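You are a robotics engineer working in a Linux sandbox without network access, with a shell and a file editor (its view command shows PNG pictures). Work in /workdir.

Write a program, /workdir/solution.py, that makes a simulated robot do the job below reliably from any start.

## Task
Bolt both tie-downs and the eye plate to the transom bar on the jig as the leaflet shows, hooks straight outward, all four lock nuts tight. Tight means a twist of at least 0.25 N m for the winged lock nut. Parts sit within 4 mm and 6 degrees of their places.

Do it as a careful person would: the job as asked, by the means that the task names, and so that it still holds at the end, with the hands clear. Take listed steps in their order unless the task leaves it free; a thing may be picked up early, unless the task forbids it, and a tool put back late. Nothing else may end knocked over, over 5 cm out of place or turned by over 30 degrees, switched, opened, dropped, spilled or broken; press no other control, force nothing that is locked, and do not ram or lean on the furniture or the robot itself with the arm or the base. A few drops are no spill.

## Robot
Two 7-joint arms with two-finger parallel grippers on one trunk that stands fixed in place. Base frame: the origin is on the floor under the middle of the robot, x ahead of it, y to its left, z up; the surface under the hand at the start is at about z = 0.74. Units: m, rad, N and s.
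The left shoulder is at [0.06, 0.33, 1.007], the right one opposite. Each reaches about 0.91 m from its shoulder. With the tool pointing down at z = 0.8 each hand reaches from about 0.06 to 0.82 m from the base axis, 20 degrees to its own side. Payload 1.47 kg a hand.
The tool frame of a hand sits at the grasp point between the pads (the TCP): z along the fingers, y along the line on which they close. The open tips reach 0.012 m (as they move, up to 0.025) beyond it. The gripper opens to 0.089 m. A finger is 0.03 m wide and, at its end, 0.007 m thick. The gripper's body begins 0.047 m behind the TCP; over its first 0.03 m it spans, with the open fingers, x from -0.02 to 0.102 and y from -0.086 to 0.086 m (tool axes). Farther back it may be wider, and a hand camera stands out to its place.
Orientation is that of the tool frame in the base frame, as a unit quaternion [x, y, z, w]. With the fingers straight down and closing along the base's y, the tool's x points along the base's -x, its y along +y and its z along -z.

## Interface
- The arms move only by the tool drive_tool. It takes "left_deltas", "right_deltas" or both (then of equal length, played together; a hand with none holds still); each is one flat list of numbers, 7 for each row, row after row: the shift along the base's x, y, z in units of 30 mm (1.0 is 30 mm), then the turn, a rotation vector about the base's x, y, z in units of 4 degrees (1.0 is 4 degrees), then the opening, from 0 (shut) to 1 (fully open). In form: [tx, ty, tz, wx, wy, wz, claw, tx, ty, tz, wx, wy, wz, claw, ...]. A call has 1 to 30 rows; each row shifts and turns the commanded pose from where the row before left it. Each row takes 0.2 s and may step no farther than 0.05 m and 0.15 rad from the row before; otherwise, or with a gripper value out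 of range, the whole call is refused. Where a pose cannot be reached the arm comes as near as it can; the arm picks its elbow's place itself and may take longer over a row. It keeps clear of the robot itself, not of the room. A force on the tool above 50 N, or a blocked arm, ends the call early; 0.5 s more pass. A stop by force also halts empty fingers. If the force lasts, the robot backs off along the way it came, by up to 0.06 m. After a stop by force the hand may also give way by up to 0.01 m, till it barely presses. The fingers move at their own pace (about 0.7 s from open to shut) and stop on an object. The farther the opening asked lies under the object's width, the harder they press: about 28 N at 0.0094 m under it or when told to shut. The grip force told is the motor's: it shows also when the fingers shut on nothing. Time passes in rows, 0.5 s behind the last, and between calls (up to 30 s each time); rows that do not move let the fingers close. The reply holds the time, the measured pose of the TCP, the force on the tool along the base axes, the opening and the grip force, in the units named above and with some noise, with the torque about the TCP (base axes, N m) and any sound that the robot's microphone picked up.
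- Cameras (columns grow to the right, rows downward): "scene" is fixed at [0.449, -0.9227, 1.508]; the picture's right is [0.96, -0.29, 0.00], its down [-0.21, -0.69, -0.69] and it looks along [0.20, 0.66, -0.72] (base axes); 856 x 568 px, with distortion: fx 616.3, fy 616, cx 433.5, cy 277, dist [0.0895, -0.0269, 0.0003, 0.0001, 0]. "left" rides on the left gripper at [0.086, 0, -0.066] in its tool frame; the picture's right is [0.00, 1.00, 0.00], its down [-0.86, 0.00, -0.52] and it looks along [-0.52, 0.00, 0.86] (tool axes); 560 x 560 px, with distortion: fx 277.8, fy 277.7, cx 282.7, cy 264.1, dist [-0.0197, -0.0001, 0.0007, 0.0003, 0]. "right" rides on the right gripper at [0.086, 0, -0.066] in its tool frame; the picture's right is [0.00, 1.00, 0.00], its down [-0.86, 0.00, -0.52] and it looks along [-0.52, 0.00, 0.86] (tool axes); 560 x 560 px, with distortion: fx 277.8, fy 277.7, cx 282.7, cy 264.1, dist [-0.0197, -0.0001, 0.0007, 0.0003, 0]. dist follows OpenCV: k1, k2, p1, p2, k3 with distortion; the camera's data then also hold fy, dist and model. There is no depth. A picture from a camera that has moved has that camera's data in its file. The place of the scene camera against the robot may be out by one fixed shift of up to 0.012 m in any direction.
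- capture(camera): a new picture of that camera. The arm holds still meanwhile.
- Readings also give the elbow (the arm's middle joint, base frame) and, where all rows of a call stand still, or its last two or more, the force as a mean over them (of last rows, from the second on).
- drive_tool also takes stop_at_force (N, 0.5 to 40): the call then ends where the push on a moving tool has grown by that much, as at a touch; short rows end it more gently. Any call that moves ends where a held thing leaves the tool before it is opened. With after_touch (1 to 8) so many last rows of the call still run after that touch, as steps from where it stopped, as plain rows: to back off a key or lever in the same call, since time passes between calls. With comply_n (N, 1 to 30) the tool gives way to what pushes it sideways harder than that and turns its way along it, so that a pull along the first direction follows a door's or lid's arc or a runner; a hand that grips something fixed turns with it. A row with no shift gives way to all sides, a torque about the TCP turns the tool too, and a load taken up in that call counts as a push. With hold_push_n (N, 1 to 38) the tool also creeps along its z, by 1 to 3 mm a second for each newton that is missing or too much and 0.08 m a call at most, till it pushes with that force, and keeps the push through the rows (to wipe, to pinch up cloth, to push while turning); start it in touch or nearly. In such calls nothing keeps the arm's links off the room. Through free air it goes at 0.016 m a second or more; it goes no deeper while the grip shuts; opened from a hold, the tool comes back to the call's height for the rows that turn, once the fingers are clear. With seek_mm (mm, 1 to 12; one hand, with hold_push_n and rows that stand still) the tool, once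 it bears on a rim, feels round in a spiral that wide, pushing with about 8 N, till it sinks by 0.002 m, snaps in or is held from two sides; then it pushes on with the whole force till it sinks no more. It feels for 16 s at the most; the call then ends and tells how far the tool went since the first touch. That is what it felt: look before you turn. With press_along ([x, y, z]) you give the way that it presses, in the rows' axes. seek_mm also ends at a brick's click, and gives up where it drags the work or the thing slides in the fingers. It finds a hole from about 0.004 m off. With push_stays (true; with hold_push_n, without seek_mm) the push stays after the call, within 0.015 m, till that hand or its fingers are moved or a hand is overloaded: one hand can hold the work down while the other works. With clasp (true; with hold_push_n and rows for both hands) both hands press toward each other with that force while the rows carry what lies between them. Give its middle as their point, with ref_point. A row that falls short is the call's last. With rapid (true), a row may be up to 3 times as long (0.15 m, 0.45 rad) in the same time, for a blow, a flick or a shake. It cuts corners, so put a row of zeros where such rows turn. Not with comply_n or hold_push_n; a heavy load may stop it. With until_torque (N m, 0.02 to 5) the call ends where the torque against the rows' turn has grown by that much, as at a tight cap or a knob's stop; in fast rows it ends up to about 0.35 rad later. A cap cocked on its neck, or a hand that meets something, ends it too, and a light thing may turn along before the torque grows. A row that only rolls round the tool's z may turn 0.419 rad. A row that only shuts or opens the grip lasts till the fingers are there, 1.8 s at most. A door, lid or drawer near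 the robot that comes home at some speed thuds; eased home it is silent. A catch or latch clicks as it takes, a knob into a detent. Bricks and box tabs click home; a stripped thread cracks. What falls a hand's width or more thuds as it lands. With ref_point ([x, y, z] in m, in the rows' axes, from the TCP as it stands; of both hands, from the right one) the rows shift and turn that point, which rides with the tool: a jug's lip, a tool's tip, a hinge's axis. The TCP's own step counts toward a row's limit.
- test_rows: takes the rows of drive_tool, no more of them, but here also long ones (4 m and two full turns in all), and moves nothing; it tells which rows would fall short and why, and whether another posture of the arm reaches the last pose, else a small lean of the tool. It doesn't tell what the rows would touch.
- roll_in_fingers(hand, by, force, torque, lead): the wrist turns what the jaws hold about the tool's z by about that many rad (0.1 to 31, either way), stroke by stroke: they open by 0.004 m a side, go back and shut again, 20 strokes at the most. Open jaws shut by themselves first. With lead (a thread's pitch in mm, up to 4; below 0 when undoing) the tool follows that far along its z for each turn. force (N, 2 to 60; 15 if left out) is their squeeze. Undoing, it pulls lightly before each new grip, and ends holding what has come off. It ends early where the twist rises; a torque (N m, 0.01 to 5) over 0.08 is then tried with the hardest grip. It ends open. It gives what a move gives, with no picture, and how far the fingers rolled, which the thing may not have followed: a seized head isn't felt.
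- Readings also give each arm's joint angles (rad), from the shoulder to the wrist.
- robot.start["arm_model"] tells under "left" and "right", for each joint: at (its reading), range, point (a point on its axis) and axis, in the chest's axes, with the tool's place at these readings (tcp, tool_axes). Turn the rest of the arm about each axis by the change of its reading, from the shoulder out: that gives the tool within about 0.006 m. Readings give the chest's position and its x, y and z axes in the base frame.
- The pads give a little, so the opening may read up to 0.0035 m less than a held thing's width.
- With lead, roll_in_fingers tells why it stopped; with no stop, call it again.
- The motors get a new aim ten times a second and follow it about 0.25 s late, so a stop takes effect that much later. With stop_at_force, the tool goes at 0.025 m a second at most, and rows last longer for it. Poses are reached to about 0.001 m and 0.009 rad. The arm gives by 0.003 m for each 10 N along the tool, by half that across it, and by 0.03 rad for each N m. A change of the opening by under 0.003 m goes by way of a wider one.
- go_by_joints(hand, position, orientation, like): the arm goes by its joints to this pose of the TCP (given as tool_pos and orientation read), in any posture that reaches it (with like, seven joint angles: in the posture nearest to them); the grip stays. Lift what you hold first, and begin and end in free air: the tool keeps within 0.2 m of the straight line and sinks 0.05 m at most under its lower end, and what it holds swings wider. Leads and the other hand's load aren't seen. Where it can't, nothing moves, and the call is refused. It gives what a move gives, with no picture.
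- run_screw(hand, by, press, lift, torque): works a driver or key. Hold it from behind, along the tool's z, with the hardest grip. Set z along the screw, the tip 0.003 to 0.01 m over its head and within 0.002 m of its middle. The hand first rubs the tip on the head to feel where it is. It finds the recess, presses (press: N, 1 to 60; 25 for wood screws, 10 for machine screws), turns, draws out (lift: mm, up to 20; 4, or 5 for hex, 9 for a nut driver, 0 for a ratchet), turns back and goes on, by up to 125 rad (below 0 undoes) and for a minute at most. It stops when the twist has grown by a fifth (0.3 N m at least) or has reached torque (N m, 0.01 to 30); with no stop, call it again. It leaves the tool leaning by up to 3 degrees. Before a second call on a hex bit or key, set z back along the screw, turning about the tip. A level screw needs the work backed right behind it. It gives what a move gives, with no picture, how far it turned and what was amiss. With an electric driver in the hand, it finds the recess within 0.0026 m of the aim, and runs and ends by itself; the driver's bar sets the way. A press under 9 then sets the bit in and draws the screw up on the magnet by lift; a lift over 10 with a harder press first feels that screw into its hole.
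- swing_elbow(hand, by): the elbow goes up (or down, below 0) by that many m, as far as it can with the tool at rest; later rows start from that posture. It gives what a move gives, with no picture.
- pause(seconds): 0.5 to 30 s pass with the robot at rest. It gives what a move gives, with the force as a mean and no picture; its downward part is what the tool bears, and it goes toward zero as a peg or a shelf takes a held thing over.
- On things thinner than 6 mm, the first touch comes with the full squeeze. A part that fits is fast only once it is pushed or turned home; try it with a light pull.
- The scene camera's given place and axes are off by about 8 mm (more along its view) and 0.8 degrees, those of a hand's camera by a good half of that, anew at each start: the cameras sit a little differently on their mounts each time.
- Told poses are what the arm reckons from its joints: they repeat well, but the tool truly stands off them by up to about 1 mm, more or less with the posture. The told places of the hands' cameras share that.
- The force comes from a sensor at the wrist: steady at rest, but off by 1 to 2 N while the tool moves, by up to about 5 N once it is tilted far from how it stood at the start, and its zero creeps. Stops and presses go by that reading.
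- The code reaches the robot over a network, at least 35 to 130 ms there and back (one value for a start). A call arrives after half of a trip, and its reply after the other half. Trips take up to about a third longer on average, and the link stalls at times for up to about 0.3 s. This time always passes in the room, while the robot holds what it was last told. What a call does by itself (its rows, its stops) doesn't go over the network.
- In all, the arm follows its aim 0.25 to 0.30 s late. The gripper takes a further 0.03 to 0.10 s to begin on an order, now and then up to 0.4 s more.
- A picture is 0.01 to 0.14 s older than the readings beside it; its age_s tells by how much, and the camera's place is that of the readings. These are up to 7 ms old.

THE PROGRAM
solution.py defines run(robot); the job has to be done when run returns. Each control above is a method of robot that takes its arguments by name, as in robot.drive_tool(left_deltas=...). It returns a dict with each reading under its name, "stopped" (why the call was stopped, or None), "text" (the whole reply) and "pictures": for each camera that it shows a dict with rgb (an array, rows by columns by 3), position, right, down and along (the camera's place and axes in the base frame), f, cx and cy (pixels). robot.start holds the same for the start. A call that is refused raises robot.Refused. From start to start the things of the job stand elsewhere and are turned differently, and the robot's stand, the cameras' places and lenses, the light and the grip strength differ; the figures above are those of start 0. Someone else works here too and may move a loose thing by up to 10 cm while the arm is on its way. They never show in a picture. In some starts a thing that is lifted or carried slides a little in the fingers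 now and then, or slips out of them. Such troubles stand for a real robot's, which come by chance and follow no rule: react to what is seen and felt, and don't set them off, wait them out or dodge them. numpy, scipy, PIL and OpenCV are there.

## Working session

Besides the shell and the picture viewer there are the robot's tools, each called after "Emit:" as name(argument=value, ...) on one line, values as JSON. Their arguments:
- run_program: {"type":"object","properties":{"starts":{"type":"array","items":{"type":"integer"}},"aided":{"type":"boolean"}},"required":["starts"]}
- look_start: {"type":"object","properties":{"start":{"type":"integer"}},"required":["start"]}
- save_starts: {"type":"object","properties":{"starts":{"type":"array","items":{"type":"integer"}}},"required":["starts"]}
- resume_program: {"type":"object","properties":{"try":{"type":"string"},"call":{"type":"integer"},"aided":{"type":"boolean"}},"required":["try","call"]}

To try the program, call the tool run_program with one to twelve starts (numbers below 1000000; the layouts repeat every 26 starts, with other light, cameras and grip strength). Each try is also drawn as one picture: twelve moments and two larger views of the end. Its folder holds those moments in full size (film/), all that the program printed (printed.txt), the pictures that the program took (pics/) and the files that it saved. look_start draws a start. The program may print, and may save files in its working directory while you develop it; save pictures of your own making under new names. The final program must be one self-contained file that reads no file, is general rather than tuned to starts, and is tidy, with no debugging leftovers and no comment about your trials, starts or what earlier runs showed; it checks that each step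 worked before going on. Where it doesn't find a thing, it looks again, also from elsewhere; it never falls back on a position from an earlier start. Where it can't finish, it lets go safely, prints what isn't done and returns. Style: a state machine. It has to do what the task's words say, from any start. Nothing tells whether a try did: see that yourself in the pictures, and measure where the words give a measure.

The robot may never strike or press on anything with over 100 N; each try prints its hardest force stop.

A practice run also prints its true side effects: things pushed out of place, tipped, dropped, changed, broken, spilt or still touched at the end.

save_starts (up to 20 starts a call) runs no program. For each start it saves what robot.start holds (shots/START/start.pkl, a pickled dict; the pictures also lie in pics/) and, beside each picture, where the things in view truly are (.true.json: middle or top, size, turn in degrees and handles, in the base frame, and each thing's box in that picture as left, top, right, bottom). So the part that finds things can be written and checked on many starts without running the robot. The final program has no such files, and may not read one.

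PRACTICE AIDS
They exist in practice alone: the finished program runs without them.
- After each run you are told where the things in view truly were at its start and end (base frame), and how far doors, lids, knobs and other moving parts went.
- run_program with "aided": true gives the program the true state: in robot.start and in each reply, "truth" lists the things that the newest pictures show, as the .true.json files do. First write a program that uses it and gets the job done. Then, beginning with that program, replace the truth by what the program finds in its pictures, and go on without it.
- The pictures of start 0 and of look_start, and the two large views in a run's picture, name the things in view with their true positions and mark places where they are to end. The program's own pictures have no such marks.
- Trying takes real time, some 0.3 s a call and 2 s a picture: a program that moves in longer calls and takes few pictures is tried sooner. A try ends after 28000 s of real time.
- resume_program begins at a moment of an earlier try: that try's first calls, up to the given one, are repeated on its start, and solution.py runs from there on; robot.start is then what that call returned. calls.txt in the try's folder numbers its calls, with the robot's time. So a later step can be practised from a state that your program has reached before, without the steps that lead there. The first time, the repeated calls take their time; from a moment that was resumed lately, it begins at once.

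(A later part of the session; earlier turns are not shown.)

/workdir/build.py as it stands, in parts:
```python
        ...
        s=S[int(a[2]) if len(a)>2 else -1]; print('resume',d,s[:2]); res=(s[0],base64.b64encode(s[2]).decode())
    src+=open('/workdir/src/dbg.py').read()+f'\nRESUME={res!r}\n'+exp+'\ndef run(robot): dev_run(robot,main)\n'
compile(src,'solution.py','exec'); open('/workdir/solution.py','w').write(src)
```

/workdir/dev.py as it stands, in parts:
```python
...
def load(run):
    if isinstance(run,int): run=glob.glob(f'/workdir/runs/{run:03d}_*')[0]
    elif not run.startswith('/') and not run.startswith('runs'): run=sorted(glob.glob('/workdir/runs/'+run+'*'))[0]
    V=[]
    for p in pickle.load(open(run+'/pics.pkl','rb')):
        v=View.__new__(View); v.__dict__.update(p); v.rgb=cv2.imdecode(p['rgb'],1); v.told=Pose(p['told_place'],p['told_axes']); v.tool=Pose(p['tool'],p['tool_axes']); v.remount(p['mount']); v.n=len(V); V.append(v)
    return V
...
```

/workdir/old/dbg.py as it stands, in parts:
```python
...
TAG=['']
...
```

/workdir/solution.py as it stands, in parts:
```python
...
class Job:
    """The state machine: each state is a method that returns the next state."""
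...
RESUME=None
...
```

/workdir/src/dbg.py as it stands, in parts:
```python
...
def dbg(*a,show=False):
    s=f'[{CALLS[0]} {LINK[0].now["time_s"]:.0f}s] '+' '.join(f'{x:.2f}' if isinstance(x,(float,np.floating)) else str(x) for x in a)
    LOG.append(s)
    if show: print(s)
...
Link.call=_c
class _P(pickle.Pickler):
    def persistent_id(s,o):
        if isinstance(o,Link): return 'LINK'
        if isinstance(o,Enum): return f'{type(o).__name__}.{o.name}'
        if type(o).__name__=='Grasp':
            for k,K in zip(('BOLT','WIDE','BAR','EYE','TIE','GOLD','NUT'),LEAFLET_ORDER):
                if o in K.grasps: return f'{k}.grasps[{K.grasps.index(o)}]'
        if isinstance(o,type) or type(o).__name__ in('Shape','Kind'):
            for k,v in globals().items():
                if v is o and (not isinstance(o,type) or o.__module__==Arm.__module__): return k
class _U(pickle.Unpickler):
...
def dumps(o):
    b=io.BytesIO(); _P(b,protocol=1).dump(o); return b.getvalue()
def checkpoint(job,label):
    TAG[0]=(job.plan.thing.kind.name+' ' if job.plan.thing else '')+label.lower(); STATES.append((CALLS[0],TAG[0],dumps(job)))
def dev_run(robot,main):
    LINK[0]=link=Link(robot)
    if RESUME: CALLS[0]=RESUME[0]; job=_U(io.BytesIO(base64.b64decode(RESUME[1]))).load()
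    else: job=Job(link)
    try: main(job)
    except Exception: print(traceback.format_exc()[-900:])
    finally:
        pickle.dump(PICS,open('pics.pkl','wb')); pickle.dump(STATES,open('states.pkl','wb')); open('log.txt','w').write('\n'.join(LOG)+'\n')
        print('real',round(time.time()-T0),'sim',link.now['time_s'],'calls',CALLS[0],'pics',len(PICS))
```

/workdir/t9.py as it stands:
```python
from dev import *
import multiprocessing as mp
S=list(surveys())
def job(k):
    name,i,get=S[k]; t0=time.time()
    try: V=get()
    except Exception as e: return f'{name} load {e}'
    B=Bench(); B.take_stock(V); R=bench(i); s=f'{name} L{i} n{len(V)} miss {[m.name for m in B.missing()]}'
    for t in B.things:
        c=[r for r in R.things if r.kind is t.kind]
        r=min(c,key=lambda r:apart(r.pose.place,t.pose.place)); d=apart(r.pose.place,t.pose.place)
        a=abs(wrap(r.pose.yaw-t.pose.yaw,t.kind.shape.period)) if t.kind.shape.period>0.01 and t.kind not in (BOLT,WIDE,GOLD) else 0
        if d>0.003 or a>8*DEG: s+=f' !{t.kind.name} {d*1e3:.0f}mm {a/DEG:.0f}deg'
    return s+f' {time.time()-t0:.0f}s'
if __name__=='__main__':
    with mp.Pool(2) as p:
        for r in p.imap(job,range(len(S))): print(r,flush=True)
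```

```bash
cd /workdir; export OMP_NUM_THREADS=1; python3 - <<'E'
s=open('src/dbg.py').read()
a=s.index('class _P(pickle.Pickler)'); b=s.index('def checkpoint')
s=s[:a]+s[b:]
s=s.replace("; STATES.append((CALLS[0],TAG[0],dumps(job)))","")
s=s.replace("""    if RESUME: CALLS[0]=RESUME[0]; job=_U(io.BytesIO(base64.b64decode(RESUME[1]))).load()
    else: job=Job(link)
""","    job=Job(link)\n")
s=s.replace(" pickle.dump(STATES,open('states.pkl','wb'));","")
open('src/dbg.py','w').write(s)
E
cat src/a_head.py src/b_arm.py; (timeout 500 python3 -u fake.py 9 0 | tail -5) ; python3 build.py; tail -3 solution.py
```

```text
"""Bolts two tie-downs and an eye plate to a transom bar, as the leaflet shows."""
from dataclasses import dataclass, replace
from enum import Enum, auto
from functools import cache, cached_property, partial
from itertools import combinations, islice, product

import cv2
import numpy as np
from scipy.fft import fft2, ifft2, next_fast_len
from scipy.ndimage import maximum_filter
from scipy.optimize import least_squares
from scipy.spatial.distance import cdist
from scipy.spatial.transform import Rotation

MM = 0.001
DEG = np.pi / 180
UP = np.array([0.0, 0.0, 1.0])
TABLE = 0.74


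class Trouble(Exception):
    """A step did not work out; the state machine decides what follows."""


def wrap(angle, period=2 * np.pi):
    return (angle + period / 2) % period - period / 2


def unit(angle):
    return np.array([np.cos(angle), np.sin(angle), 0.0])


def bearing(vector):
    return np.arctan2(vector[..., 1], vector[..., 0])


def turn(rotvec):
    return cv2.Rodrigues(np.asarray(rotvec, float))[0]


def rotvec(matrix):
    return Rotation.from_matrix(matrix).as_rotvec()


def yawed(angle):
    return turn(UP * angle)


def lean_of(axes):
    return np.arccos(np.clip(axes[2, 2], -1, 1))


def at_height(point, z):
    return np.array([point[0], point[1], z])


def apart(a, b):
    """Distance of two points, seen from above."""
    return np.hypot(a[0] - b[0], a[1] - b[1])


def block(x, y, z):
    """A box between the given bounds in mm; a single number stands for both sides of zero."""
    return np.array([(-bound, bound) if np.ndim(bound) == 0 else bound for bound in (x, y, z)]).T * MM


def fill(low, high, spacing):
    """Points on the faces of a box."""
    ticks = [np.linspace(a, b, 2 + int((b - a) / spacing)) for a, b in zip(low, high)]
    points = np.array(np.meshgrid(*ticks)).reshape(3, -1).T
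    return points[((points == low) | (points == high)).any(1)]


class Pose:
    """A place with axes; a single number for the axes is a turn about the upright."""

    def __init__(self, place, axes=0.0):
        self.place = np.array(place, float)
        self.axes = yawed(axes) if np.ndim(axes) == 0 else axes

    @property
    def yaw(self):
        return bearing(self.axes[:, 0])

    @property
    def inverse(self):
        return Pose(-self.place @ self.axes, self.axes.T)

    def carry(self, points):
        return self.place + np.asarray(points) @ self.axes.T

    def __matmul__(self, other):
        return Pose(self.carry(other.place), self.axes @ other.axes)

    def __add__(self, offset):
        return Pose(self.place + offset, self.axes)

    def __sub__(self, offset):
        return Pose(self.place - offset, self.axes)


# ---------------------------------------------------------------- the arms

FINGERS_DOWN = np.diag([1.0, -1.0, -1.0])
FULL_OPENING = 0.0888
CAMERA_PLACE = np.array([0.086, 0.0, -0.066])
CAMERA_AXIS = np.array([-0.518, 0.0, 0.855])
CAMERA_DOWN = 31 * DEG
WRIST_BEHIND, WRIST_ASIDE = 0.247, 0.076
UNDERSIDE = 0.048 * np.array([-UP] + [0.75 * unit(angle * DEG) - 0.66 * UP for angle in range(0, 360, 60)])


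def attitude(heading, tilt=0.0, roll=0.0):
    """Tool axes with the camera's side toward heading; the fingers lean that way by tilt, and left by roll."""
    return yawed(heading) @ turn([roll, 0, 0]) @ turn([0, -tilt, 0]) @ FINGERS_DOWN


def lean_and_heading(axes):
    """Splits tool axes into a lean (a level rotation vector) and a heading."""
    normal = np.array([axes[1, 2], -axes[0, 2], 0.0])
    lean = normal / np.sinc(np.arccos(np.clip(-axes[2, 2], -1, 1)) / np.pi)
    return lean, bearing((turn(-lean) @ axes)[:, 0])


def backed(tool, distance):
    """The tool's pose, moved level against its heading."""
    return tool - distance * unit(lean_and_heading(tool.axes)[1])


def tip_reach(opening):
    """How far the finger tips stand beyond the TCP: the fingers swing on links."""
    return np.sqrt(0.055 ** 2 - (opening / 2 - 0.009) ** 2) - 0.030


@cache
def hand_hull(opening):
    """Points on the fingers, their links, the gripper's body and the camera, in the tool's frame."""
    gap, tip = opening / 2, tip_reach(opening)
    knuckle = 0.059 + 0.66 * gap
    outline = [(gap, tip - 0.038), (gap, tip), (gap + 0.007, tip), (gap + 0.026, tip - 0.048), (knuckle, tip - 0.072),
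               (knuckle, tip - 0.086)]
    profile = np.vstack([np.linspace(a, b, 1 + int(apart(a, b) / 0.006)) for a, b in zip(outline, outline[1:])])
    fingers = [(x, side * y, z) for x in np.linspace(-0.015, 0.015, 5) for side in (-1, 1) for y, z in profile]
    bodies = [block(28, 55, (-100, -47)), block(38, 52, (-150, -100)), block((28, 110), 18, (-85, -45)),
              block((-62, -28), 18, (-124, -82))]
    return np.vstack([fingers] + [fill(*bounds, 14 * MM) for bounds in bodies])


class Link:
    """The robot and its newest readings."""

    def __init__(self, robot):
        self.robot = robot
        self.now = robot.start

    def call(self, control, **arguments):
        try:
            reply = getattr(self.robot, control)(**arguments)
        except self.robot.Refused as refusal:
            raise Trouble(f"{control} was refused: {refusal}") from refusal
        if "time_s" in reply:
            self.now = reply
        return reply


class Arm:
    """One arm: its reach, its commanded pose, its moves and its camera."""

    def __init__(self, link, side):
        self.link, self.side = link, side
        self.sign = 1 if side == "left" else -1
        self.shoulder = np.array(link.now["arm_model"][side]["point"][0]) + link.now["chest position"]
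        self.camera = self.pose.inverse @ told_pose(link.now["pictures"][side])
        self.home = Pose(self.shoulder + [0.36, 0.14 * self.sign, 0.01], attitude(0.3 * self.sign, 0.2))
        self.mount = np.zeros(6)
        self.opening = FULL_OPENING
        self.aim = self.pose

    def reading(self, name):
        return np.array(self.link.now[f"{self.side}_{name}"], float)

    @property
    def pose(self):
        return Pose(self.reading("tool_pos"), Rotation.from_quat(self.reading("orientation")).as_matrix())

    @property
    def width(self):
        return float(self.reading("grip_width"))

    @property
    def holds(self):
        """Whether something keeps the fingers from closing as far as they were told."""
        return self.width > self.opening + 2 * MM

    @property
    def twist(self):
        """The torque against a clockwise turn about the tool's axis."""
        return -self.reading("wrist_torque") @ self.pose.axes[:, 2]

    @property
    def askew(self):
        """Whether the elbow has wandered far to one side."""
        return abs(self.reading("joint angles")[2]) > 1.0

    def hull(self, pose, opening=None):
        """Points on the hand at this pose, and on the underside of the wrist and the forearm."""
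        along, inward = pose.axes[:, 2], self.shoulder - pose.place
        aside = inward - along * (along @ inward)
        wrist = pose.place - WRIST_BEHIND * along + WRIST_ASIDE * aside / np.linalg.norm(aside)
        spine = np.vstack([np.linspace(pose.place - 0.18 * along, wrist, 4),
                           np.linspace(wrist, 0.6 * wrist + 0.4 * self.shoulder, 8)])
        return np.vstack([pose.carry(hand_hull(round(opening or max(self.opening, self.width), 3))),
                          (spine[:, None] + UNDERSIDE).reshape(-1, 3)])

    def outward(self, point):
        return bearing(point - self.shoulder)

    def spin(self, pose):
        """How far the wrist's last joint stands from its middle at this pose."""
        return wrap(lean_and_heading(pose.axes)[1] - self.outward(pose.place))

    def spare(self, pose):
        """How much farther the arm could stretch at this pose."""
        offset = pose.place - WRIST_BEHIND * pose.axes[:, 2] - self.shoulder
        along = offset @ pose.axes[:, 2]
        return 0.644 - np.hypot(along, np.sqrt(np.abs((offset ** 2).sum(-1) - along ** 2)) - WRIST_ASIDE)

    def within_reach(self, pose, spare=0.0):
        """The pose, drawn toward the shoulder as far as the arm's length asks."""
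        for _ in range(3):
            pose = pose + unit(self.outward(pose.place)) * min(0.0, self.spare(pose) - spare)
        return pose

    def go_by_joints(self, pose):
        """Goes to the pose in the posture with the elbow above the line to the hand."""
        like = [-self.sign * self.outward(pose.place), 0.3, 0.0, 1.8, 0.0, 0.8, self.sign * self.spin(pose)]
        self.link.call("go_by_joints", hand=self.side, position=pose.place.tolist(),
                       orientation=Rotation.from_matrix(pose.axes).as_quat().tolist(), like=[float(v) for v in like])
        self.aim = self.pose

    def line(self, start, end, step, swing=0.13):
        """Poses along a straight line; the wrist turns the way that keeps it off its end stop."""
        first, last = (np.append(lean_and_heading(pose.axes)[0], self.outward(pose.place) + self.spin(pose))
                       for pose in (start, end))
        change = last - first
        angle = np.linalg.norm(change[:3]) + abs(change[3])
        count = int(max(1, np.ceil(np.linalg.norm(end.place - start.place) / step), np.ceil(angle / swing)))
        poses = []
        for share in np.arange(1, count + 1) / count:
            blend = first + share * change
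            pose = Pose(start.place + share * (end.place - start.place), turn(blend[:3]) @ attitude(blend[3]))
            poses.append(self.within_reach(pose))
        return poses

    def follow(self, poses, **options):
        """Drives through the poses, one row each. Returns why the arm stopped early, or None."""
        for first in range(0, len(poses), 30):
            rows, aim = [], self.aim
            for pose in poses[first:first + 30]:
                rows += [*(pose.place - aim.place) / 0.03, *rotvec(pose.axes @ aim.axes.T) / (4 * DEG),
                         self.opening / FULL_OPENING]
                aim = pose
            options[f"{self.side}_deltas"] = [float(v) for v in rows]
            stopped = self.link.call("drive_tool", **options)["stopped"]
            self.aim = self.pose if stopped else aim
            if stopped and "left the tool" in stopped:
                raise Trouble("the part has slipped out of the fingers")
            if stopped:
                return stopped
        return None

    def move(self, *stations, step=0.04, rest=0, **options):
        """Goes through the stations in straight lines, then stands still for some rows."""
        poses = [self.aim]
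        for station in stations:
            poses += self.line(poses[-1], station, step)
        return self.follow(poses[1:] + poses[-1:] * rest, **options)

    def grip(self, opening):
        self.opening = float(np.clip(opening, 0.0, FULL_OPENING))
        self.follow([self.aim])

    def picture(self):
        reply = self.link.call("capture", camera=self.side)
        return View(reply["pictures"][self.side], self.mount, self.camera, self.width)


done: all parts are mounted and all four nuts are tight
== layout 9 seed 0 calls 720 setbacks 0 46 s
def main(job): job.run()

def run(robot): dev_run(robot,main)
```

Emit:
run_program(starts=[107,113,115,116,117,118,119,120,121,122,123,124], aided=true)

```text
start 107: the program ran to its end; ended at 1581 s after 860 calls; force stops 0; side effects: none; picture: runs/028_start107/film.png
truly, at the start (base frame, m): short hex bolt middle [0.569, 0.058, 0.777], turned -88.0 degrees; wide backing washer middle [0.673, 0.279, 0.76], turned -94.0 degrees; small gold washer middle [0.603, -0.184, 0.76], turned -85.0 degrees; short hex bolt middle [0.571, 0.016, 0.777], turned -88.0 degrees; wide backing washer middle [0.67, 0.229, 0.76], turned -94.0 degrees; small gold washer middle [0.606, -0.227, 0.76], turned -85.0 degrees; short hex bolt middle [0.573, -0.026, 0.777], turned -88.0 degrees; wide backing washer middle [0.666, 0.179, 0.76], turned -94.0 degrees; small gold washer middle [0.61, -0.269, 0.76], turned -85.0 degrees; short hex bolt middle [0.575, -0.068, 0.777], turned -88.0 degrees; wide backing washer middle [0.663, 0.129, 0.76], turned -94.0 degrees; small gold washer middle [0.613, -0.312, 0.76], turned -85.0 degrees; transom bar middle [0.864, -0.192, 0.759], turned -90.0 degrees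; gold eye plate middle [0.758, -0.378, 0.761], turned 125.0 degrees; retractable tie-down middle [0.79, 0.3, 0.771], turned 98.0 degrees; retractable tie-down middle [0.761, -0.516, 0.771], turned 180.0 degrees
truly, at the end (base frame, m): short hex bolt middle [0.735, 0.005, 0.785], turned -97.0 degrees; small gold washer middle [0.735, 0.005, 0.804], turned -96.0 degrees; short hex bolt middle [0.735, -0.067, 0.785], turned -96.0 degrees; small gold washer middle [0.735, -0.067, 0.804], turned -79.0 degrees; small gold washer middle [0.735, -0.163, 0.804], turned -88.0 degrees; small gold washer middle [0.735, -0.236, 0.804], turned -89.0 degrees; transom bar middle [0.735, -0.115, 0.781], turned 90.0 degrees; gold eye plate middle [0.735, -0.115, 0.82], turned 90.0 degrees; retractable tie-down middle [0.735, 0.094, 0.831], turned 90.0 degrees; retractable tie-down middle [0.736, -0.326, 0.831], turned -90.0 degrees; winged lock nut middle [0.735, 0.005, 0.816], turned 159.0 degrees; winged lock nut middle [0.735, -0.235, 0.816], turned -144.0 degrees; winged lock nut middle [0.735, -0.067, 0.816], turned 20.0 degrees; winged lock nut middle [0.735, -0.163, 0.816], turned -162.0 degrees; short peg strip middle [0.608, -0.248, 0.752], turned -85.0 degrees; blue butt cup middle [0.625, 0.712, 0.754], turned -90.0 degrees
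[305 564s] MISS bar 59.89
[434 781s] MISS gold washer 11.80
[441 788s] MISS gold washer 12.30
[448 796s] MISS gold washer 13.80
[479 837s] MISS gold washer 11.40
[486 845s] MISS gold washer 13.00
tighten: the part has slipped out of the fingers
[615 1071s] recover False (736.2 -236.0 814.3 y170.0 t0.2) TRUE[-1.1  1.  -9.3] y64.0 t0
[622 1082s] TIGHT 5.87 0.48
[689 1225s] TIGHT 5.87 0.43
[758 1372s] TIGHT 5.89 0.49
[855 1572s] TIGHT 5.86 0.44
done: all parts are mounted and all four nuts are tight
real 3902 sim 1581.3 calls 860 pics 146

start 113: the program ran to its end; ended at 693 s after 377 calls; force stops 0; side effects: none; picture: runs/028_start113/film.png
truly, at the start (base frame, m): short hex bolt middle [0.541, 0.112, 0.777], turned -97.0 degrees; wide backing washer middle [0.609, 0.394, 0.76], turned -81.0 degrees; small gold washer middle [0.577, -0.104, 0.76], turned -85.0 degrees; short hex bolt middle [0.536, 0.07, 0.777], turned -97.0 degrees; wide backing washer middle [0.617, 0.345, 0.76], turned -81.0 degrees; small gold washer middle [0.581, -0.147, 0.76], turned -85.0 degrees; short hex bolt middle [0.531, 0.028, 0.777], turned -97.0 degrees; wide backing washer middle [0.625, 0.295, 0.76], turned -81.0 degrees; small gold washer middle [0.584, -0.19, 0.76], turned -85.0 degrees; short hex bolt middle [0.526, -0.013, 0.777], turned -97.0 degrees; wide backing washer middle [0.633, 0.246, 0.76], turned -81.0 degrees; small gold washer middle [0.588, -0.233, 0.76], turned -85.0 degrees; transom bar middle [0.825, -0.061, 0.759], turned -86.0 degrees; gold eye plate middle [0.56, -0.339, 0.761], turned -66.0 degrees; retractable tie-down middle [0.798, 0.34, 0.771], turned -113.0 degrees; retractable tie-down middle [0.792, -0.385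, 0.771], turned -8.0 degrees
truly, at the end (base frame, m): small gold washer middle [0.581, -0.147, 0.76], turned -85.0 degrees; small gold washer middle [0.584, -0.19, 0.76], turned -85.0 degrees; small gold washer middle [0.588, -0.233, 0.76], turned -85.0 degrees; transom bar middle [0.685, -0.065, 0.781], turned -90.0 degrees; retractable tie-down middle [0.607, 0.171, 0.771], turned 165.0 degrees; retractable tie-down middle [0.634, -0.454, 0.771], turned 45.0 degrees; winged lock nut middle [0.615, -0.049, 0.751], turned 150.0 degrees; winged lock nut middle [0.718, -0.549, 0.751], turned 45.0 degrees; winged lock nut middle [0.66, -0.524, 0.751], turned 73.0 degrees; winged lock nut middle [0.6, 0.014, 0.751], turned 52.0 degrees; bolt block middle [0.533, 0.049, 0.745], turned -97.0 degrees; long peg strip middle [0.621, 0.32, 0.752], turned -81.0 degrees; short peg strip middle [0.583, -0.168, 0.752], turned -85.0 degrees; bronze bush middle [0.285, -0.76, 0.746], turned 180.0 degrees; tie-down leaflet middle [1.013, -0.013, 0.873], turned -99.0 degrees; ratchet ring middle [0.22, -0.755, 0.745], turned 180.0 degrees
    ^^^^^^^^^^^^^^^^^^^^^^^^^^^^^^^^^^^
  File "solution.py", line 1136, in pinpoint
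    coarse, support = sight(view, around, pose, freedom)
                      ~~~~~^^^^^^^^^^^^^^^^^^^^^^^^^^^^^
  File "solution.py", line 623, in sight
    shown = edges[view.sees(pose.carry(edges[:, :3]))]
                  ~~~~~~~~~^^^^^^^^^^^^^^^^^^^^^^^^^^
  File "solution.py", line 357, in sees
    return held | (self.sample(self.clear, self.project(points)[:, None])[:, 0] > 0)
                   ~~~~~~~~~~~^^^^^^^^^^^^^^^^^^^^^^^^^^^^^^^^^^^^^^^^^^^
  File "solution.py", line 351, in sample
    return cv2.remap(image, np.asarray(pixels, np.float32), None, cv2.INTER_LINEAR)
           ~~~~~~~~~^^^^^^^^^^^^^^^^^^^^^^^^^^^^^^^^^^^^^^^^^^^^^^^^^^^^^^^^^^^^^^^
cv2.error: OpenCV(4.12.0) /io/opencv/modules/imgproc/src/imgwarp.cpp:1703: error: (-215:Assertion failed) !_map1.empty() in function 'remap'


real 963 sim 693.1 calls 377 pics 85

start 115: the program ran to its end; ended at 1238 s after 686 calls; force stops 0; side effects: none; picture: runs/028_start115/film.png
truly, at the start (base frame, m): short hex bolt middle [0.559, 0.112, 0.777], turned -87.0 degrees; wide backing washer middle [0.544, 0.363, 0.76], turned -86.0 degrees; small gold washer middle [0.582, -0.183, 0.76], turned -65.0 degrees; short hex bolt middle [0.561, 0.07, 0.777], turned -87.0 degrees; wide backing washer middle [0.547, 0.313, 0.76], turned -86.0 degrees; small gold washer middle [0.6, -0.222, 0.76], turned -65.0 degrees; short hex bolt middle [0.563, 0.028, 0.777], turned -87.0 degrees; wide backing washer middle [0.551, 0.263, 0.76], turned -86.0 degrees; small gold washer middle [0.618, -0.261, 0.76], turned -65.0 degrees; short hex bolt middle [0.565, -0.014, 0.777], turned -87.0 degrees; wide backing washer middle [0.555, 0.213, 0.76], turned -86.0 degrees; small gold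 washer middle [0.636, -0.3, 0.76], turned -65.0 degrees; transom bar middle [0.838, -0.033, 0.759], turned -88.0 degrees; gold eye plate middle [0.796, -0.386, 0.761], turned -179.0 degrees; retractable tie-down middle [0.67, 0.393, 0.771], turned -104.0 degrees; retractable tie-down middle [0.786, -0.53, 0.771], turned 21.0 degrees
truly, at the end (base frame, m): short hex bolt middle [0.685, 0.054, 0.785], turned -89.0 degrees; small gold washer middle [0.582, -0.183, 0.76], turned -65.0 degrees; short hex bolt middle [0.685, -0.017, 0.785], turned -90.0 degrees; small gold washer middle [0.6, -0.222, 0.76], turned -65.0 degrees; short hex bolt middle [0.685, -0.113, 0.785], turned -90.0 degrees; small gold washer middle [0.618, -0.261, 0.76], turned -65.0 degrees; short hex bolt middle [0.685, -0.185, 0.785], turned -90.0 degrees; small gold washer middle [0.642, -0.419, 0.741], turned -65.0 degrees; transom bar middle [0.685, -0.065, 0.781], turned -90.0 degrees; gold eye plate middle [0.685, -0.064, 0.821], turned 90.0 degrees; retractable tie-down middle [0.685, 0.143, 0.831], turned 90.0 degrees; retractable tie-down middle [0.684, -0.275, 0.831], turned -91.0 degrees; winged lock nut middle [0.628, -0.036, 0.751], turned 100.0 degrees; winged lock nut middle [0.611, -0.108, 0.751], turned -135.0 degrees; winged lock nut middle [0.592, -0.382, 0.751], turned -59.0 degrees; winged lock nut middle [0.722, -0.448, 0.751], turned -30.0 degrees
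 2.5  0. ] y-12.9 t0
locate: the right arm did not get to where it was sent
[544 1019s] recover False (642.3 -421.5 740.0 y127.9 t0.0) TRUE[-0.3  2.5  0. ] y-12.9 t0
locate: the right arm did not get to where it was sent
[552 1031s] recover False (642.3 -421.5 740.0 y127.9 t0.0) TRUE[-0.3  2.5  0. ] y-12.9 t0
locate: the right arm did not get to where it was sent
[563 1046s] recover False (642.3 -421.5 740.0 y127.9 t0.0) TRUE[-0.3  2.5  0. ] y-12.9 t0
locate: the right arm did not get to where it was sent
[571 1060s] recover False (642.3 -421.5 740.0 y127.9 t0.0) TRUE[-0.3  2.5  0. ] y-12.9 t0
locate: the right arm did not get to where it was sent
[582 1074s] recover False (642.3 -421.5 740.0 y127.9 t0.0) TRUE[-0.3  2.5  0. ] y-12.9 t0
locate: the right arm did not get to where it was sent
[590 1087s] recover False (642.3 -421.5 740.0 y127.9 t0.0) TRUE[-0.3  2.5  0. ] y-12.9 t0
locate: the right arm did not get to where it was sent
[598 1099s] recover False (642.3 -421.5 740.0 y127.9 t0.0) TRUE[-0.3  2.5  0. ] y-12.9 t0
locate: the right arm did not get to where it was sent
[609 1114s] recover False (642.3 -421.5 740.0 y127.9 t0.0) TRUE[-0.3  2.5  0. ] y-12.9 t0
locate: the right arm did not get to where it was sent
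[617 1129s] recover False (642.3 -421.5 740.0 y127.9 t0.0) TRUE[-0.3  2.5  0. ] y-12.9 t0
locate: the right arm did not get to where it was sent
[625 1141s] recover False (642.3 -421.5 740.0 y127.9 t0.0) TRUE[-0.3  2.5  0. ] y-12.9 t0
locate: the right arm did not get to where it was sent
[633 1152s] recover False (642.3 -421.5 740.0 y127.9 t0.0) TRUE[-0.3  2.5  0. ] y-12.9 t0
locate: the right arm did not get to where it was sent
[641 1164s] recover False (642.3 -421.5 740.0 y127.9 t0.0) TRUE[-0.3  2.5  0. ] y-12.9 t0
locate: the right arm did not get to where it was sent
[649 1175s] recover False (642.3 -421.5 740.0 y127.9 t0.0) TRUE[-0.3  2.5  0. ] y-12.9 t0
locate: the right arm did not get to where it was sent
[660 1190s] recover False (642.3 -421.5 740.0 y127.9 t0.0) TRUE[-0.3  2.5  0. ] y-12.9 t0
locate: the right arm did not get to where it was sent
[668 1204s] recover False (642.3 -421.5 740.0 y127.9 t0.0) TRUE[-0.3  2.5  0. ] y-12.9 t0
locate: the right arm did not get to where it was sent
[676 1215s] recover False (642.3 -421.5 740.0 y127.9 t0.0) TRUE[-0.3  2.5  0. ] y-12.9 t0
locate: the right arm did not get to where it was sent
not done: 4 x gold washer not mounted, 4 x wing nut not mounted
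real 1632 sim 1237.8 calls 686 pics 167

start 116: the program ran to its end; ended at 512 s after 313 calls; force stops 0; side effects: none; picture: runs/028_start116/film.png
truly, at the start (base frame, m): short hex bolt middle [0.534, 0.218, 0.777], turned -94.0 degrees; wide backing washer middle [0.684, 0.43, 0.76], turned -109.0 degrees; small gold washer middle [0.561, 0.002, 0.76], turned -89.0 degrees; short hex bolt middle [0.531, 0.176, 0.777], turned -94.0 degrees; wide backing washer middle [0.668, 0.383, 0.76], turned -109.0 degrees; small gold washer middle [0.562, -0.041, 0.76], turned -89.0 degrees; short hex bolt middle [0.527, 0.135, 0.777], turned -94.0 degrees; wide backing washer middle [0.652, 0.336, 0.76], turned -109.0 degrees; small gold washer middle [0.562, -0.084, 0.76], turned -89.0 degrees; short hex bolt middle [0.524, 0.093, 0.777], turned -94.0 degrees; wide backing washer middle [0.636, 0.288, 0.76], turned -109.0 degrees; small gold washer middle [0.563, -0.127, 0.76], turned -89.0 degrees; transom bar middle [0.855, 0.079, 0.759], turned -91.0 degrees; gold eye plate middle [0.626, -0.398, 0.761], turned 152.0 degrees; retractable tie-down middle [0.861, 0.445, 0.771], turned 10.0 degrees; retractable tie-down middle [0.824, -0.279, 0.771], turned -2.0 degrees
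truly, at the end (base frame, m): short hex bolt middle [0.685, 0.155, 0.785], turned -91.0 degrees; wide backing washer middle [0.685, 0.155, 0.761], turned -123.0 degrees; small gold washer middle [0.561, 0.002, 0.76], turned -89.0 degrees; short hex bolt middle [0.685, 0.083, 0.785], turned -90.0 degrees; wide backing washer middle [0.684, 0.083, 0.761], turned -124.0 degrees; small gold washer middle [0.562, -0.041, 0.76], turned -89.0 degrees; short hex bolt middle [0.685, -0.013, 0.785], turned -89.0 degrees; wide backing washer middle [0.652, 0.336, 0.76], turned -109.0 degrees; small gold washer middle [0.562, -0.084, 0.76], turned -89.0 degrees; short hex bolt middle [0.685, -0.085, 0.785], turned -92.0 degrees; wide backing washer middle [0.636, 0.288, 0.76], turned -109.0 degrees; transom bar middle [0.855, 0.079, 0.759], turned -91.0 degrees; gold eye plate middle [0.626, -0.398, 0.761], turned 152.0 degrees; retractable tie-down middle [0.861, 0.445, 0.771], turned 10.0 degrees; retractable tie-down middle [0.824, -0.279, 0.771], turned -2.0 degrees; winged lock nut middle [0.637, -0.232, 0.751], turned -86.0 degrees
[34 66s] missing ['rack of wide washers', 'wide washer']
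[50 114s] missing ['rack of wide washers', 'wide washer']
[195 324s] MISS wide washer 55.50
[202 332s] MISS wide washer 55.80
[209 340s] MISS wide washer 56.10
check_bolt: the bolt does not stand upright
check_bolt: the bolt does not stand upright
check_bolt: the bolt does not stand upright
check_bolt: the bolt does not stand upright
not done: 3 x wide washer not mounted, 1 x bar not mounted, 1 x eye plate not mounted, 2 x tie-down not mounted, 4 x gold washer not mounted, 4 x wing nut not mounted
real 655 sim 512.4 calls 313 pics 68

start 117: the program ran to its end; ended at 699 s after 421 calls; force stops 1, the hardest at 50 N; side effects: none; picture: runs/028_start117/film.png
truly, at the start (base frame, m): short hex bolt middle [0.621, 0.122, 0.777], turned -72.0 degrees; wide backing washer middle [0.683, 0.348, 0.76], turned -102.0 degrees; small gold washer middle [0.648, -0.136, 0.76], turned -96.0 degrees; short hex bolt middle [0.634, 0.082, 0.777], turned -72.0 degrees; wide backing washer middle [0.673, 0.299, 0.76], turned -102.0 degrees; small gold washer middle [0.643, -0.178, 0.76], turned -96.0 degrees; short hex bolt middle [0.646, 0.042, 0.777], turned -72.0 degrees; wide backing washer middle [0.663, 0.25, 0.76], turned -102.0 degrees; small gold washer middle [0.639, -0.221, 0.76], turned -96.0 degrees; short hex bolt middle [0.659, 0.002, 0.777], turned -72.0 degrees; wide backing washer middle [0.652, 0.201, 0.76], turned -102.0 degrees; small gold washer middle [0.634, -0.264, 0.76], turned -96.0 degrees; transom bar middle [0.839, -0.036, 0.759], turned -77.0 degrees; gold eye plate middle [0.586, -0.464, 0.761], turned 64.0 degrees; retractable tie-down middle [0.774, 0.39, 0.771], turned -96.0 degrees; retractable tie-down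 middle [0.812, -0.456, 0.771], turned -34.0 degrees
truly, at the end (base frame, m): short hex bolt middle [0.792, 0.055, 0.764], turned -91.0 degrees; wide backing washer middle [0.768, 0.055, 0.763], turned -89.0 degrees; small gold washer middle [0.648, -0.136, 0.76], turned -96.0 degrees; short hex bolt middle [0.79, -0.017, 0.764], turned -91.0 degrees; wide backing washer middle [0.767, -0.017, 0.763], turned -89.0 degrees; small gold washer middle [0.643, -0.178, 0.76], turned -96.0 degrees; short hex bolt middle [0.786, -0.113, 0.764], turned -90.0 degrees; wide backing washer middle [0.765, -0.113, 0.763], turned -88.0 degrees; small gold washer middle [0.639, -0.221, 0.76], turned -96.0 degrees; short hex bolt middle [0.72, -0.225, 0.755], turned -82.0 degrees; wide backing washer middle [0.707, -0.226, 0.754], turned -178.0 degrees; small gold washer middle [0.634, -0.264, 0.76], turned -96.0 degrees; transom bar middle [0.789, -0.065, 0.765], turned -90.0 degrees; gold eye plate middle [0.704, -0.173, 0.779], turned 102.0 degrees; retractable tie-down middle [0.774, 0.39, 0.771], turned -96.0 degrees; retractable tie-down middle [0.812, -0.456, 0.771], turned -34.0 degrees
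e right arm did not get to where it was sent
[356 611s] recover True (703.0 -164.0 750.4 y87.4 t1.9) TRUE[-5.3 -3.2 27.1] y0.6 t21
set_down: the right arm did not get to where it was sent
[360 616s] recover True (704.4 -164.2 750.6 y87.5 t2.3) TRUE[-5.6 -3.  26.9] y0.5 t21
set_down: the right arm was stopped on its way: stopped in row 4 (right hand): the force on the tool passed its limit at 50 N (the readings are from after the stop); the commanded pose is now the measured one
[363 620s] recover True (708.5 -169.2 752.5 y87.4 t2.8) TRUE[-8.6  2.7 23. ] y0.6 t22
set_down: the right arm did not get to where it was sent
[367 624s] recover True (706.2 -167.5 790.1 y88.2 t2.6) TRUE[-7.3  1.3 27.4] y-0.2 t23
set_down: the right arm did not get to where it was sent
[371 628s] recover True (710.7 -167.3 768.4 y88.2 t3.0) TRUE[-7.6  0.3 32.2] y-0.2 t23
set_down: the right arm did not get to where it was sent
[375 634s] recover True (712.6 -167.8 755.2 y88.3 t3.2) TRUE[-6.5 -0.4 37.4] y0.7 t23
set_down: the right arm did not get to where it was sent
[379 639s] recover True (713.6 -169.4 752.9 y88.1 t3.5) TRUE[-4.4  0.  34.6] y0.9 t23
set_down: the right arm did not get to where it was sent
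[383 644s] recover True (714.7 -168.6 752.8 y88.5 t3.7) TRUE[-3.5 -1.9 35.7] y0.5 t23
set_down: the right arm did not get to where it was sent
[387 649s] recover True (716.4 -168.5 753.7 y88.5 t4.0) TRUE[-4.1 -1.9 34.8] y1.5 t23
set_down: the right arm did not get to where it was sent
[391 654s] recover True (718.0 -168.6 754.5 y89.0 t4.3) TRUE[-5.5 -1.7 34.1] y1.0 t23
set_down: the right arm did not get to where it was sent
[395 659s] recover True (717.6 -169.3 754.1 y88.7 t3.9) TRUE[-4.3 -1.9 34.4] y1.3 t23
set_down: the right arm did not get to where it was sent
[399 664s] recover True (718.2 -169.7 754.4 y88.7 t3.9) TRUE[-4.9 -2.6 34.1] y1.3 t23
set_down: the right arm did not get to where it was sent
[403 669s] recover True (718.6 -170.4 754.6 y88.8 t4.2) TRUE[-4.1 -0.9 34. ] y1.2 t23
set_down: the right arm did not get to where it was sent
[407 674s] recover True (719.9 -169.7 755.4 y89.1 t4.2) TRUE[-5.4 -1.5 33.2] y0.9 t24
set_down: the right arm did not get to where it was sent
[411 679s] recover True (721.0 -170.8 755.8 y89.2 t4.3) TRUE[-5.4 -1.4 32.8] y0.8 t23
set_down: the right arm did not get to where it was sent
not done: 1 x eye plate not mounted, 2 x tie-down not mounted, 4 x gold washer not mounted, 4 x wing nut not mounted
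real 1000 sim 699.4 calls 421 pics 103

start 118: the program ran to its end; ended at 987 s after 567 calls; force stops 0; side effects: none; picture: runs/028_start118/film.png
truly, at the start (base frame, m): short hex bolt middle [0.592, 0.169, 0.777], turned -109.0 degrees; wide backing washer middle [0.575, 0.399, 0.76], turned -85.0 degrees; small gold washer middle [0.574, -0.054, 0.76], turned -111.0 degrees; short hex bolt middle [0.579, 0.13, 0.777], turned -109.0 degrees; wide backing washer middle [0.579, 0.349, 0.76], turned -85.0 degrees; small gold washer middle [0.558, -0.094, 0.76], turned -111.0 degrees; short hex bolt middle [0.565, 0.09, 0.777], turned -109.0 degrees; wide backing washer middle [0.583, 0.299, 0.76], turned -85.0 degrees; small gold washer middle [0.543, -0.134, 0.76], turned -111.0 degrees; short hex bolt middle [0.552, 0.05, 0.777], turned -109.0 degrees; wide backing washer middle [0.588, 0.25, 0.76], turned -85.0 degrees; small gold washer middle [0.528, -0.174, 0.76], turned -111.0 degrees; transom bar middle [0.826, -0.094, 0.759], turned -98.0 degrees; gold eye plate middle [0.604, -0.331, 0.761], turned 14.0 degrees; retractable tie-down middle [0.753, 0.338, 0.771], turned -106.0 degrees; retractable tie-down middle [0.732, -0.424, 0.771], turned 1.0 degrees
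truly, at the end (base frame, m): short hex bolt middle [0.685, 0.105, 0.785], turned -91.0 degrees; small gold washer middle [0.574, -0.054, 0.76], turned -111.0 degrees; short hex bolt middle [0.685, 0.033, 0.785], turned -90.0 degrees; small gold washer middle [0.558, -0.094, 0.76], turned -111.0 degrees; short hex bolt middle [0.685, -0.063, 0.785], turned -150.0 degrees; small gold washer middle [0.543, -0.134, 0.76], turned -111.0 degrees; short hex bolt middle [0.685, -0.135, 0.785], turned -150.0 degrees; small gold washer middle [0.528, -0.174, 0.76], turned -111.0 degrees; transom bar middle [0.685, -0.016, 0.781], turned -90.0 degrees; gold eye plate middle [0.686, -0.015, 0.821], turned 90.0 degrees; retractable tie-down middle [0.684, 0.195, 0.831], turned 90.0 degrees; retractable tie-down middle [0.686, -0.224, 0.837], turned -90.0 degrees; winged lock nut middle [0.58, -0.481, 0.751], turned -112.0 degrees; winged lock nut middle [0.545, -0.241, 0.751], turned -12.0 degrees; winged lock nut middle [0.616, -0.001, 0.751], turned -15.0 degrees; winged lock nut middle [0.62, -0.253, 0.751], turned 13.0 degrees
95 924s] recover False (685.2 -135.5 799.8 y-90.0 t0.0) TRUE[0.8 1.5 6.2] y0.0 t7
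check: the right arm did not get to where it was sent
[500 929s] recover False (685.2 -135.5 799.8 y-90.0 t0.0) TRUE[0.8 1.5 6.2] y0.0 t7
check: the right arm did not get to where it was sent
[505 935s] recover False (685.2 -135.5 799.8 y-90.0 t0.0) TRUE[0.8 1.5 6.2] y0.0 t7
check: the right arm did not get to where it was sent
[510 940s] recover False (685.2 -135.5 799.8 y-90.0 t0.0) TRUE[0.8 1.5 6.2] y0.0 t7
check: the right arm did not get to where it was sent
[515 946s] recover False (685.2 -135.5 799.8 y-90.0 t0.0) TRUE[0.8 1.5 6.2] y0.0 t7
check: the right arm did not get to where it was sent
[520 952s] recover False (685.2 -135.5 799.8 y-90.0 t0.0) TRUE[0.8 1.5 6.2] y0.0 t7
check: the right arm did not get to where it was sent
[525 957s] recover False (685.2 -135.5 799.8 y-90.0 t0.0) TRUE[0.8 1.5 6.2] y0.0 t7
check: the right arm did not get to where it was sent
[530 962s] recover False (685.2 -135.5 799.8 y-90.0 t0.0) TRUE[0.8 1.5 6.2] y0.0 t7
check: the right arm did not get to where it was sent
[535 967s] recover False (685.2 -135.5 799.8 y-90.0 t0.0) TRUE[0.8 1.5 6.2] y0.0 t7
check: the right arm did not get to where it was sent
[540 972s] recover False (685.2 -135.5 799.8 y-90.0 t0.0) TRUE[0.8 1.5 6.2] y0.0 t7
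check: the right arm did not get to where it was sent
[545 977s] recover False (685.2 -135.5 799.8 y-90.0 t0.0) TRUE[0.8 1.5 6.2] y0.0 t7
check: drive_tool was refused: row 1 steps farther than a row can; nothing moved
[549 979s] recover False (685.2 -135.5 799.8 y-90.0 t0.0) TRUE[0.8 1.5 6.2] y0.0 t7
check: drive_tool was refused: row 1 steps farther than a row can; nothing moved
recover: drive_tool was refused: row 1 steps farther than a row can; nothing moved
recover: drive_tool was refused: row 1 steps farther than a row can; nothing moved
recover: drive_tool was refused: row 1 steps farther than a row can; nothing moved
recover: drive_tool was refused: row 1 steps farther than a row can; nothing moved
recover: drive_tool was refused: row 1 steps farther than a row can; nothing moved
recover: drive_tool was refused: row 1 steps farther than a row can; nothing moved
recover: drive_tool was refused: row 1 steps farther than a row can; nothing moved
finish: drive_tool was refused: row 1 steps farther than a row can; nothing moved
not done: 1 x tie-down not mounted, 4 x gold washer not mounted, 4 x wing nut not mounted
real 1421 sim 987.2 calls 567 pics 136

start 119: the program ran to its end; ended at 675 s after 419 calls; force stops 0; side effects: none; picture: runs/028_start119/film.png
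truly, at the start (base frame, m): short hex bolt middle [0.659, 0.037, 0.777], turned -87.0 degrees; wide backing washer middle [0.614, 0.287, 0.76], turned -104.0 degrees; small gold washer middle [0.634, -0.22, 0.76], turned -111.0 degrees; short hex bolt middle [0.661, -0.005, 0.777], turned -87.0 degrees; wide backing washer middle [0.602, 0.239, 0.76], turned -104.0 degrees; small gold washer middle [0.619, -0.26, 0.76], turned -111.0 degrees; short hex bolt middle [0.664, -0.047, 0.777], turned -87.0 degrees; wide backing washer middle [0.59, 0.19, 0.76], turned -104.0 degrees; small gold washer middle [0.603, -0.3, 0.76], turned -111.0 degrees; short hex bolt middle [0.666, -0.089, 0.777], turned -87.0 degrees; wide backing washer middle [0.578, 0.142, 0.76], turned -104.0 degrees; small gold washer middle [0.588, -0.34, 0.76], turned -111.0 degrees; transom bar middle [0.85, -0.136, 0.759], turned -89.0 degrees; gold eye plate middle [0.759, -0.381, 0.761], turned -104.0 degrees; retractable tie-down middle [0.776, 0.284, 0.771], turned -36.0 degrees; retractable tie-down middle [0.75, -0.514, 0.771], turned 1.0 degrees
truly, at the end (base frame, m): short hex bolt middle [0.736, 0.005, 0.786], turned -90.0 degrees; wide backing washer middle [0.734, 0.005, 0.762], turned -133.0 degrees; small gold washer middle [0.634, -0.22, 0.76], turned -111.0 degrees; short hex bolt middle [0.736, -0.067, 0.786], turned -90.0 degrees; wide backing washer middle [0.735, -0.068, 0.761], turned -157.0 degrees; small gold washer middle [0.619, -0.26, 0.76], turned -111.0 degrees; short hex bolt middle [0.736, -0.162, 0.786], turned -90.0 degrees; wide backing washer middle [0.735, -0.163, 0.761], turned -162.0 degrees; small gold washer middle [0.603, -0.3, 0.76], turned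 -111.0 degrees; short hex bolt middle [0.704, -0.251, 0.757], turned -47.0 degrees; wide backing washer middle [0.708, -0.248, 0.758], turned 39.0 degrees; small gold washer middle [0.588, -0.34, 0.76], turned -111.0 degrees; transom bar middle [0.737, -0.114, 0.787], turned -90.0 degrees; gold eye plate middle [0.666, -0.395, 0.761], turned -104.0 degrees; retractable tie-down middle [0.776, 0.284, 0.771], turned -36.0 degrees; retractable tie-down middle [0.75, -0.514, 0.771], turned 1.0 degrees
 did not get to where it was sent
[349 611s] recover False (734.1 -115.3 761.8 y90.0 t0.0) TRUE[2.9 1.3 6.2] y-0.0 t5
check: the right arm did not get to where it was sent
[354 615s] recover False (734.1 -115.3 761.8 y90.0 t0.0) TRUE[2.9 1.3 6.2] y-0.0 t5
check: the right arm did not get to where it was sent
[359 620s] recover False (734.1 -115.3 761.8 y90.0 t0.0) TRUE[2.9 1.3 6.2] y-0.0 t5
check: the right arm did not get to where it was sent
[364 625s] recover False (734.1 -115.3 761.8 y90.0 t0.0) TRUE[2.9 1.3 6.2] y-0.0 t5
check: the right arm did not get to where it was sent
[369 631s] recover False (734.1 -115.3 761.8 y90.0 t0.0) TRUE[2.9 1.3 6.2] y-0.0 t5
check: the right arm did not get to where it was sent
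[374 637s] recover False (734.1 -115.3 761.8 y90.0 t0.0) TRUE[2.9 1.3 6.2] y-0.0 t5
check: the right arm did not get to where it was sent
[379 642s] recover False (734.1 -115.3 761.8 y90.0 t0.0) TRUE[2.9 1.3 6.2] y-0.0 t5
check: the right arm did not get to where it was sent
[384 648s] recover False (734.1 -115.3 761.8 y90.0 t0.0) TRUE[2.9 1.3 6.2] y-0.0 t5
check: the right arm did not get to where it was sent
[389 654s] recover False (734.1 -115.3 761.8 y90.0 t0.0) TRUE[2.9 1.3 6.2] y-0.0 t5
check: the right arm did not get to where it was sent
[394 660s] recover False (734.1 -115.3 761.8 y90.0 t0.0) TRUE[2.9 1.3 6.2] y-0.0 t5
check: the right arm did not get to where it was sent
[399 666s] recover False (734.1 -115.3 761.8 y90.0 t0.0) TRUE[2.9 1.3 6.2] y-0.0 t5
check: drive_tool was refused: row 1 steps farther than a row can; nothing moved
recover: drive_tool was refused: row 1 steps farther than a row can; nothing moved
recover: drive_tool was refused: row 1 steps farther than a row can; nothing moved
recover: drive_tool was refused: row 1 steps farther than a row can; nothing moved
recover: drive_tool was refused: row 1 steps farther than a row can; nothing moved
recover: drive_tool was refused: row 1 steps farther than a row can; nothing moved
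recover: drive_tool was refused: row 1 steps farther than a row can; nothing moved
recover: drive_tool was refused: row 1 steps farther than a row can; nothing moved
recover: drive_tool was refused: row 1 steps farther than a row can; nothing moved
finish: drive_tool was refused: row 1 steps farther than a row can; nothing moved
not done: 1 x bar not mounted, 1 x eye plate not mounted, 2 x tie-down not mounted, 4 x gold washer not mounted, 4 x wing nut not mounted
real 920 sim 675.2 calls 419 pics 98

start 120: the program ran to its end; ended at 1455 s after 792 calls; force stops 0; side effects: none; picture: runs/028_start120/film.png
truly, at the start (base frame, m): short hex bolt middle [0.564, 0.195, 0.777], turned -77.0 degrees; wide backing washer middle [0.612, 0.467, 0.76], turned -105.0 degrees; small gold washer middle [0.555, -0.042, 0.76], turned -87.0 degrees; short hex bolt middle [0.573, 0.154, 0.777], turned -77.0 degrees; wide backing washer middle [0.599, 0.419, 0.76], turned -105.0 degrees; small gold washer middle [0.557, -0.085, 0.76], turned -87.0 degrees; short hex bolt middle [0.583, 0.113, 0.777], turned -77.0 degrees; wide backing washer middle [0.586, 0.371, 0.76], turned -105.0 degrees; small gold washer middle [0.56, -0.128, 0.76], turned -87.0 degrees; short hex bolt middle [0.592, 0.072, 0.777], turned -77.0 degrees; wide backing washer middle [0.573, 0.323, 0.76], turned -105.0 degrees; small gold washer middle [0.562, -0.171, 0.76], turned -87.0 degrees; transom bar middle [0.789, 0.016, 0.759], turned 104.0 degrees; gold eye plate middle [0.789, -0.295, 0.761], turned -10.0 degrees; retractable tie-down middle [0.738, 0.417, 0.771], turned 69.0 degrees; retractable tie-down middle [0.665, -0.442, 0.771], turned -89.0 degrees
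truly, at the end (base frame, m): short hex bolt middle [0.685, 0.155, 0.785], turned -96.0 degrees; small gold washer middle [0.685, 0.155, 0.804], turned -90.0 degrees; short hex bolt middle [0.685, 0.083, 0.785], turned -96.0 degrees; small gold washer middle [0.684, 0.082, 0.804], turned -38.0 degrees; short hex bolt middle [0.685, -0.013, 0.785], turned -96.0 degrees; small gold washer middle [0.685, -0.013, 0.804], turned -50.0 degrees; small gold washer middle [0.684, -0.086, 0.804], turned -71.0 degrees; transom bar middle [0.685, 0.034, 0.781], turned 90.0 degrees; gold eye plate middle [0.685, 0.035, 0.82], turned -90.0 degrees; retractable tie-down middle [0.685, 0.245, 0.831], turned 90.0 degrees; retractable tie-down middle [0.684, -0.175, 0.831], turned -90.0 degrees; winged lock nut middle [0.685, -0.013, 0.816], turned -149.0 degrees; winged lock nut middle [0.685, 0.155, 0.816], turned -26.0 degrees; winged lock nut middle [0.685, 0.083, 0.816], turned 37.0 degrees; winged lock nut middle [0.685, -0.085, 0.816], turned -155.0 degrees; long peg strip middle [0.592, 0.395, 0.752], turned -105.0 degrees
[513 885s] TIGHT 5.88 0.46
approach: the wing nut is not where it was seen
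[525 908s] located wing nut (555.3 -350.6 740.0 y5.2 t0.0) (540.0 -273.1 740.0 y0.7 t0.0) 0 TRUE?
[591 1053s] TIGHT 5.87 0.45
[687 1247s] TIGHT 5.88 0.46
[787 1446s] TIGHT 5.88 0.49
done: all parts are mounted and all four nuts are tight
real 3748 sim 1454.9 calls 792 pics 147

start 121: the program ran to its end; ended at 631 s after 401 calls; force stops 0; side effects: none; picture: runs/028_start121/film.png
truly, at the start (base frame, m): short hex bolt middle [0.526, 0.06, 0.777], turned -71.0 degrees; wide backing washer middle [0.614, 0.316, 0.76], turned -107.0 degrees; small gold washer middle [0.521, -0.127, 0.76], turned -85.0 degrees; short hex bolt middle [0.54, 0.02, 0.777], turned -71.0 degrees; wide backing washer middle [0.599, 0.269, 0.76], turned -107.0 degrees; small gold washer middle [0.525, -0.17, 0.76], turned -85.0 degrees; short hex bolt middle [0.554, -0.019, 0.777], turned -71.0 degrees; wide backing washer middle [0.585, 0.221, 0.76], turned -107.0 degrees; small gold washer middle [0.529, -0.213, 0.76], turned -85.0 degrees; short hex bolt middle [0.568, -0.059, 0.777], turned -71.0 degrees; wide backing washer middle [0.57, 0.173, 0.76], turned -107.0 degrees; small gold washer middle [0.533, -0.256, 0.76], turned -85.0 degrees; transom bar middle [0.842, -0.058, 0.759], turned -88.0 degrees; gold eye plate middle [0.762, -0.39, 0.761], turned 94.0 degrees; retractable tie-down middle [0.716, 0.282, 0.771], turned -105.0 degrees; retractable tie-down middle [0.723, -0.587, 0.771], turned -78.0 degrees
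truly, at the end (base frame, m): short hex bolt middle [0.687, 0.006, 0.786], turned -90.0 degrees; wide backing washer middle [0.685, 0.005, 0.762], turned -135.0 degrees; small gold washer middle [0.521, -0.127, 0.76], turned -85.0 degrees; short hex bolt middle [0.688, -0.066, 0.786], turned -90.0 degrees; wide backing washer middle [0.686, -0.067, 0.762], turned -105.0 degrees; small gold washer middle [0.525, -0.17, 0.76], turned -85.0 degrees; short hex bolt middle [0.689, -0.162, 0.786], turned -90.0 degrees; wide backing washer middle [0.686, -0.163, 0.762], turned -172.0 degrees; small gold washer middle [0.529, -0.213, 0.76], turned -85.0 degrees; short hex bolt middle [0.661, -0.248, 0.773], turned -75.0 degrees; wide backing washer middle [0.678, -0.239, 0.765], turned -160.0 degrees; small gold washer middle [0.533, -0.256, 0.76], turned -85.0 degrees; transom bar middle [0.689, -0.114, 0.787], turned -89.0 degrees; gold eye plate middle [0.619, -0.436, 0.761], turned 94.0 degrees; retractable tie-down middle [0.778, 0.295, 0.771], turned -92.0 degrees; retractable tie-down middle [0.723, -0.587, 0.771], turned -78.0 degrees
e right arm did not get to where it was sent
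[331 571s] recover False (685.5 -115.0 761.8 y90.0 t0.0) TRUE[3.5 1.  6.2] y1.0 t6
check: the right arm did not get to where it was sent
[336 575s] recover False (685.5 -115.0 761.8 y90.0 t0.0) TRUE[3.5 1.  6.2] y1.0 t6
check: the right arm did not get to where it was sent
[341 579s] recover False (685.5 -115.0 761.8 y90.0 t0.0) TRUE[3.5 1.  6.2] y1.0 t6
check: the right arm did not get to where it was sent
[346 583s] recover False (685.5 -115.0 761.8 y90.0 t0.0) TRUE[3.5 1.  6.2] y1.0 t6
check: the right arm did not get to where it was sent
[351 587s] recover False (685.5 -115.0 761.8 y90.0 t0.0) TRUE[3.5 1.  6.2] y1.0 t6
check: the right arm did not get to where it was sent
[356 593s] recover False (685.5 -115.0 761.8 y90.0 t0.0) TRUE[3.5 1.  6.2] y1.0 t6
check: the right arm did not get to where it was sent
[361 599s] recover False (685.5 -115.0 761.8 y90.0 t0.0) TRUE[3.5 1.  6.2] y1.0 t6
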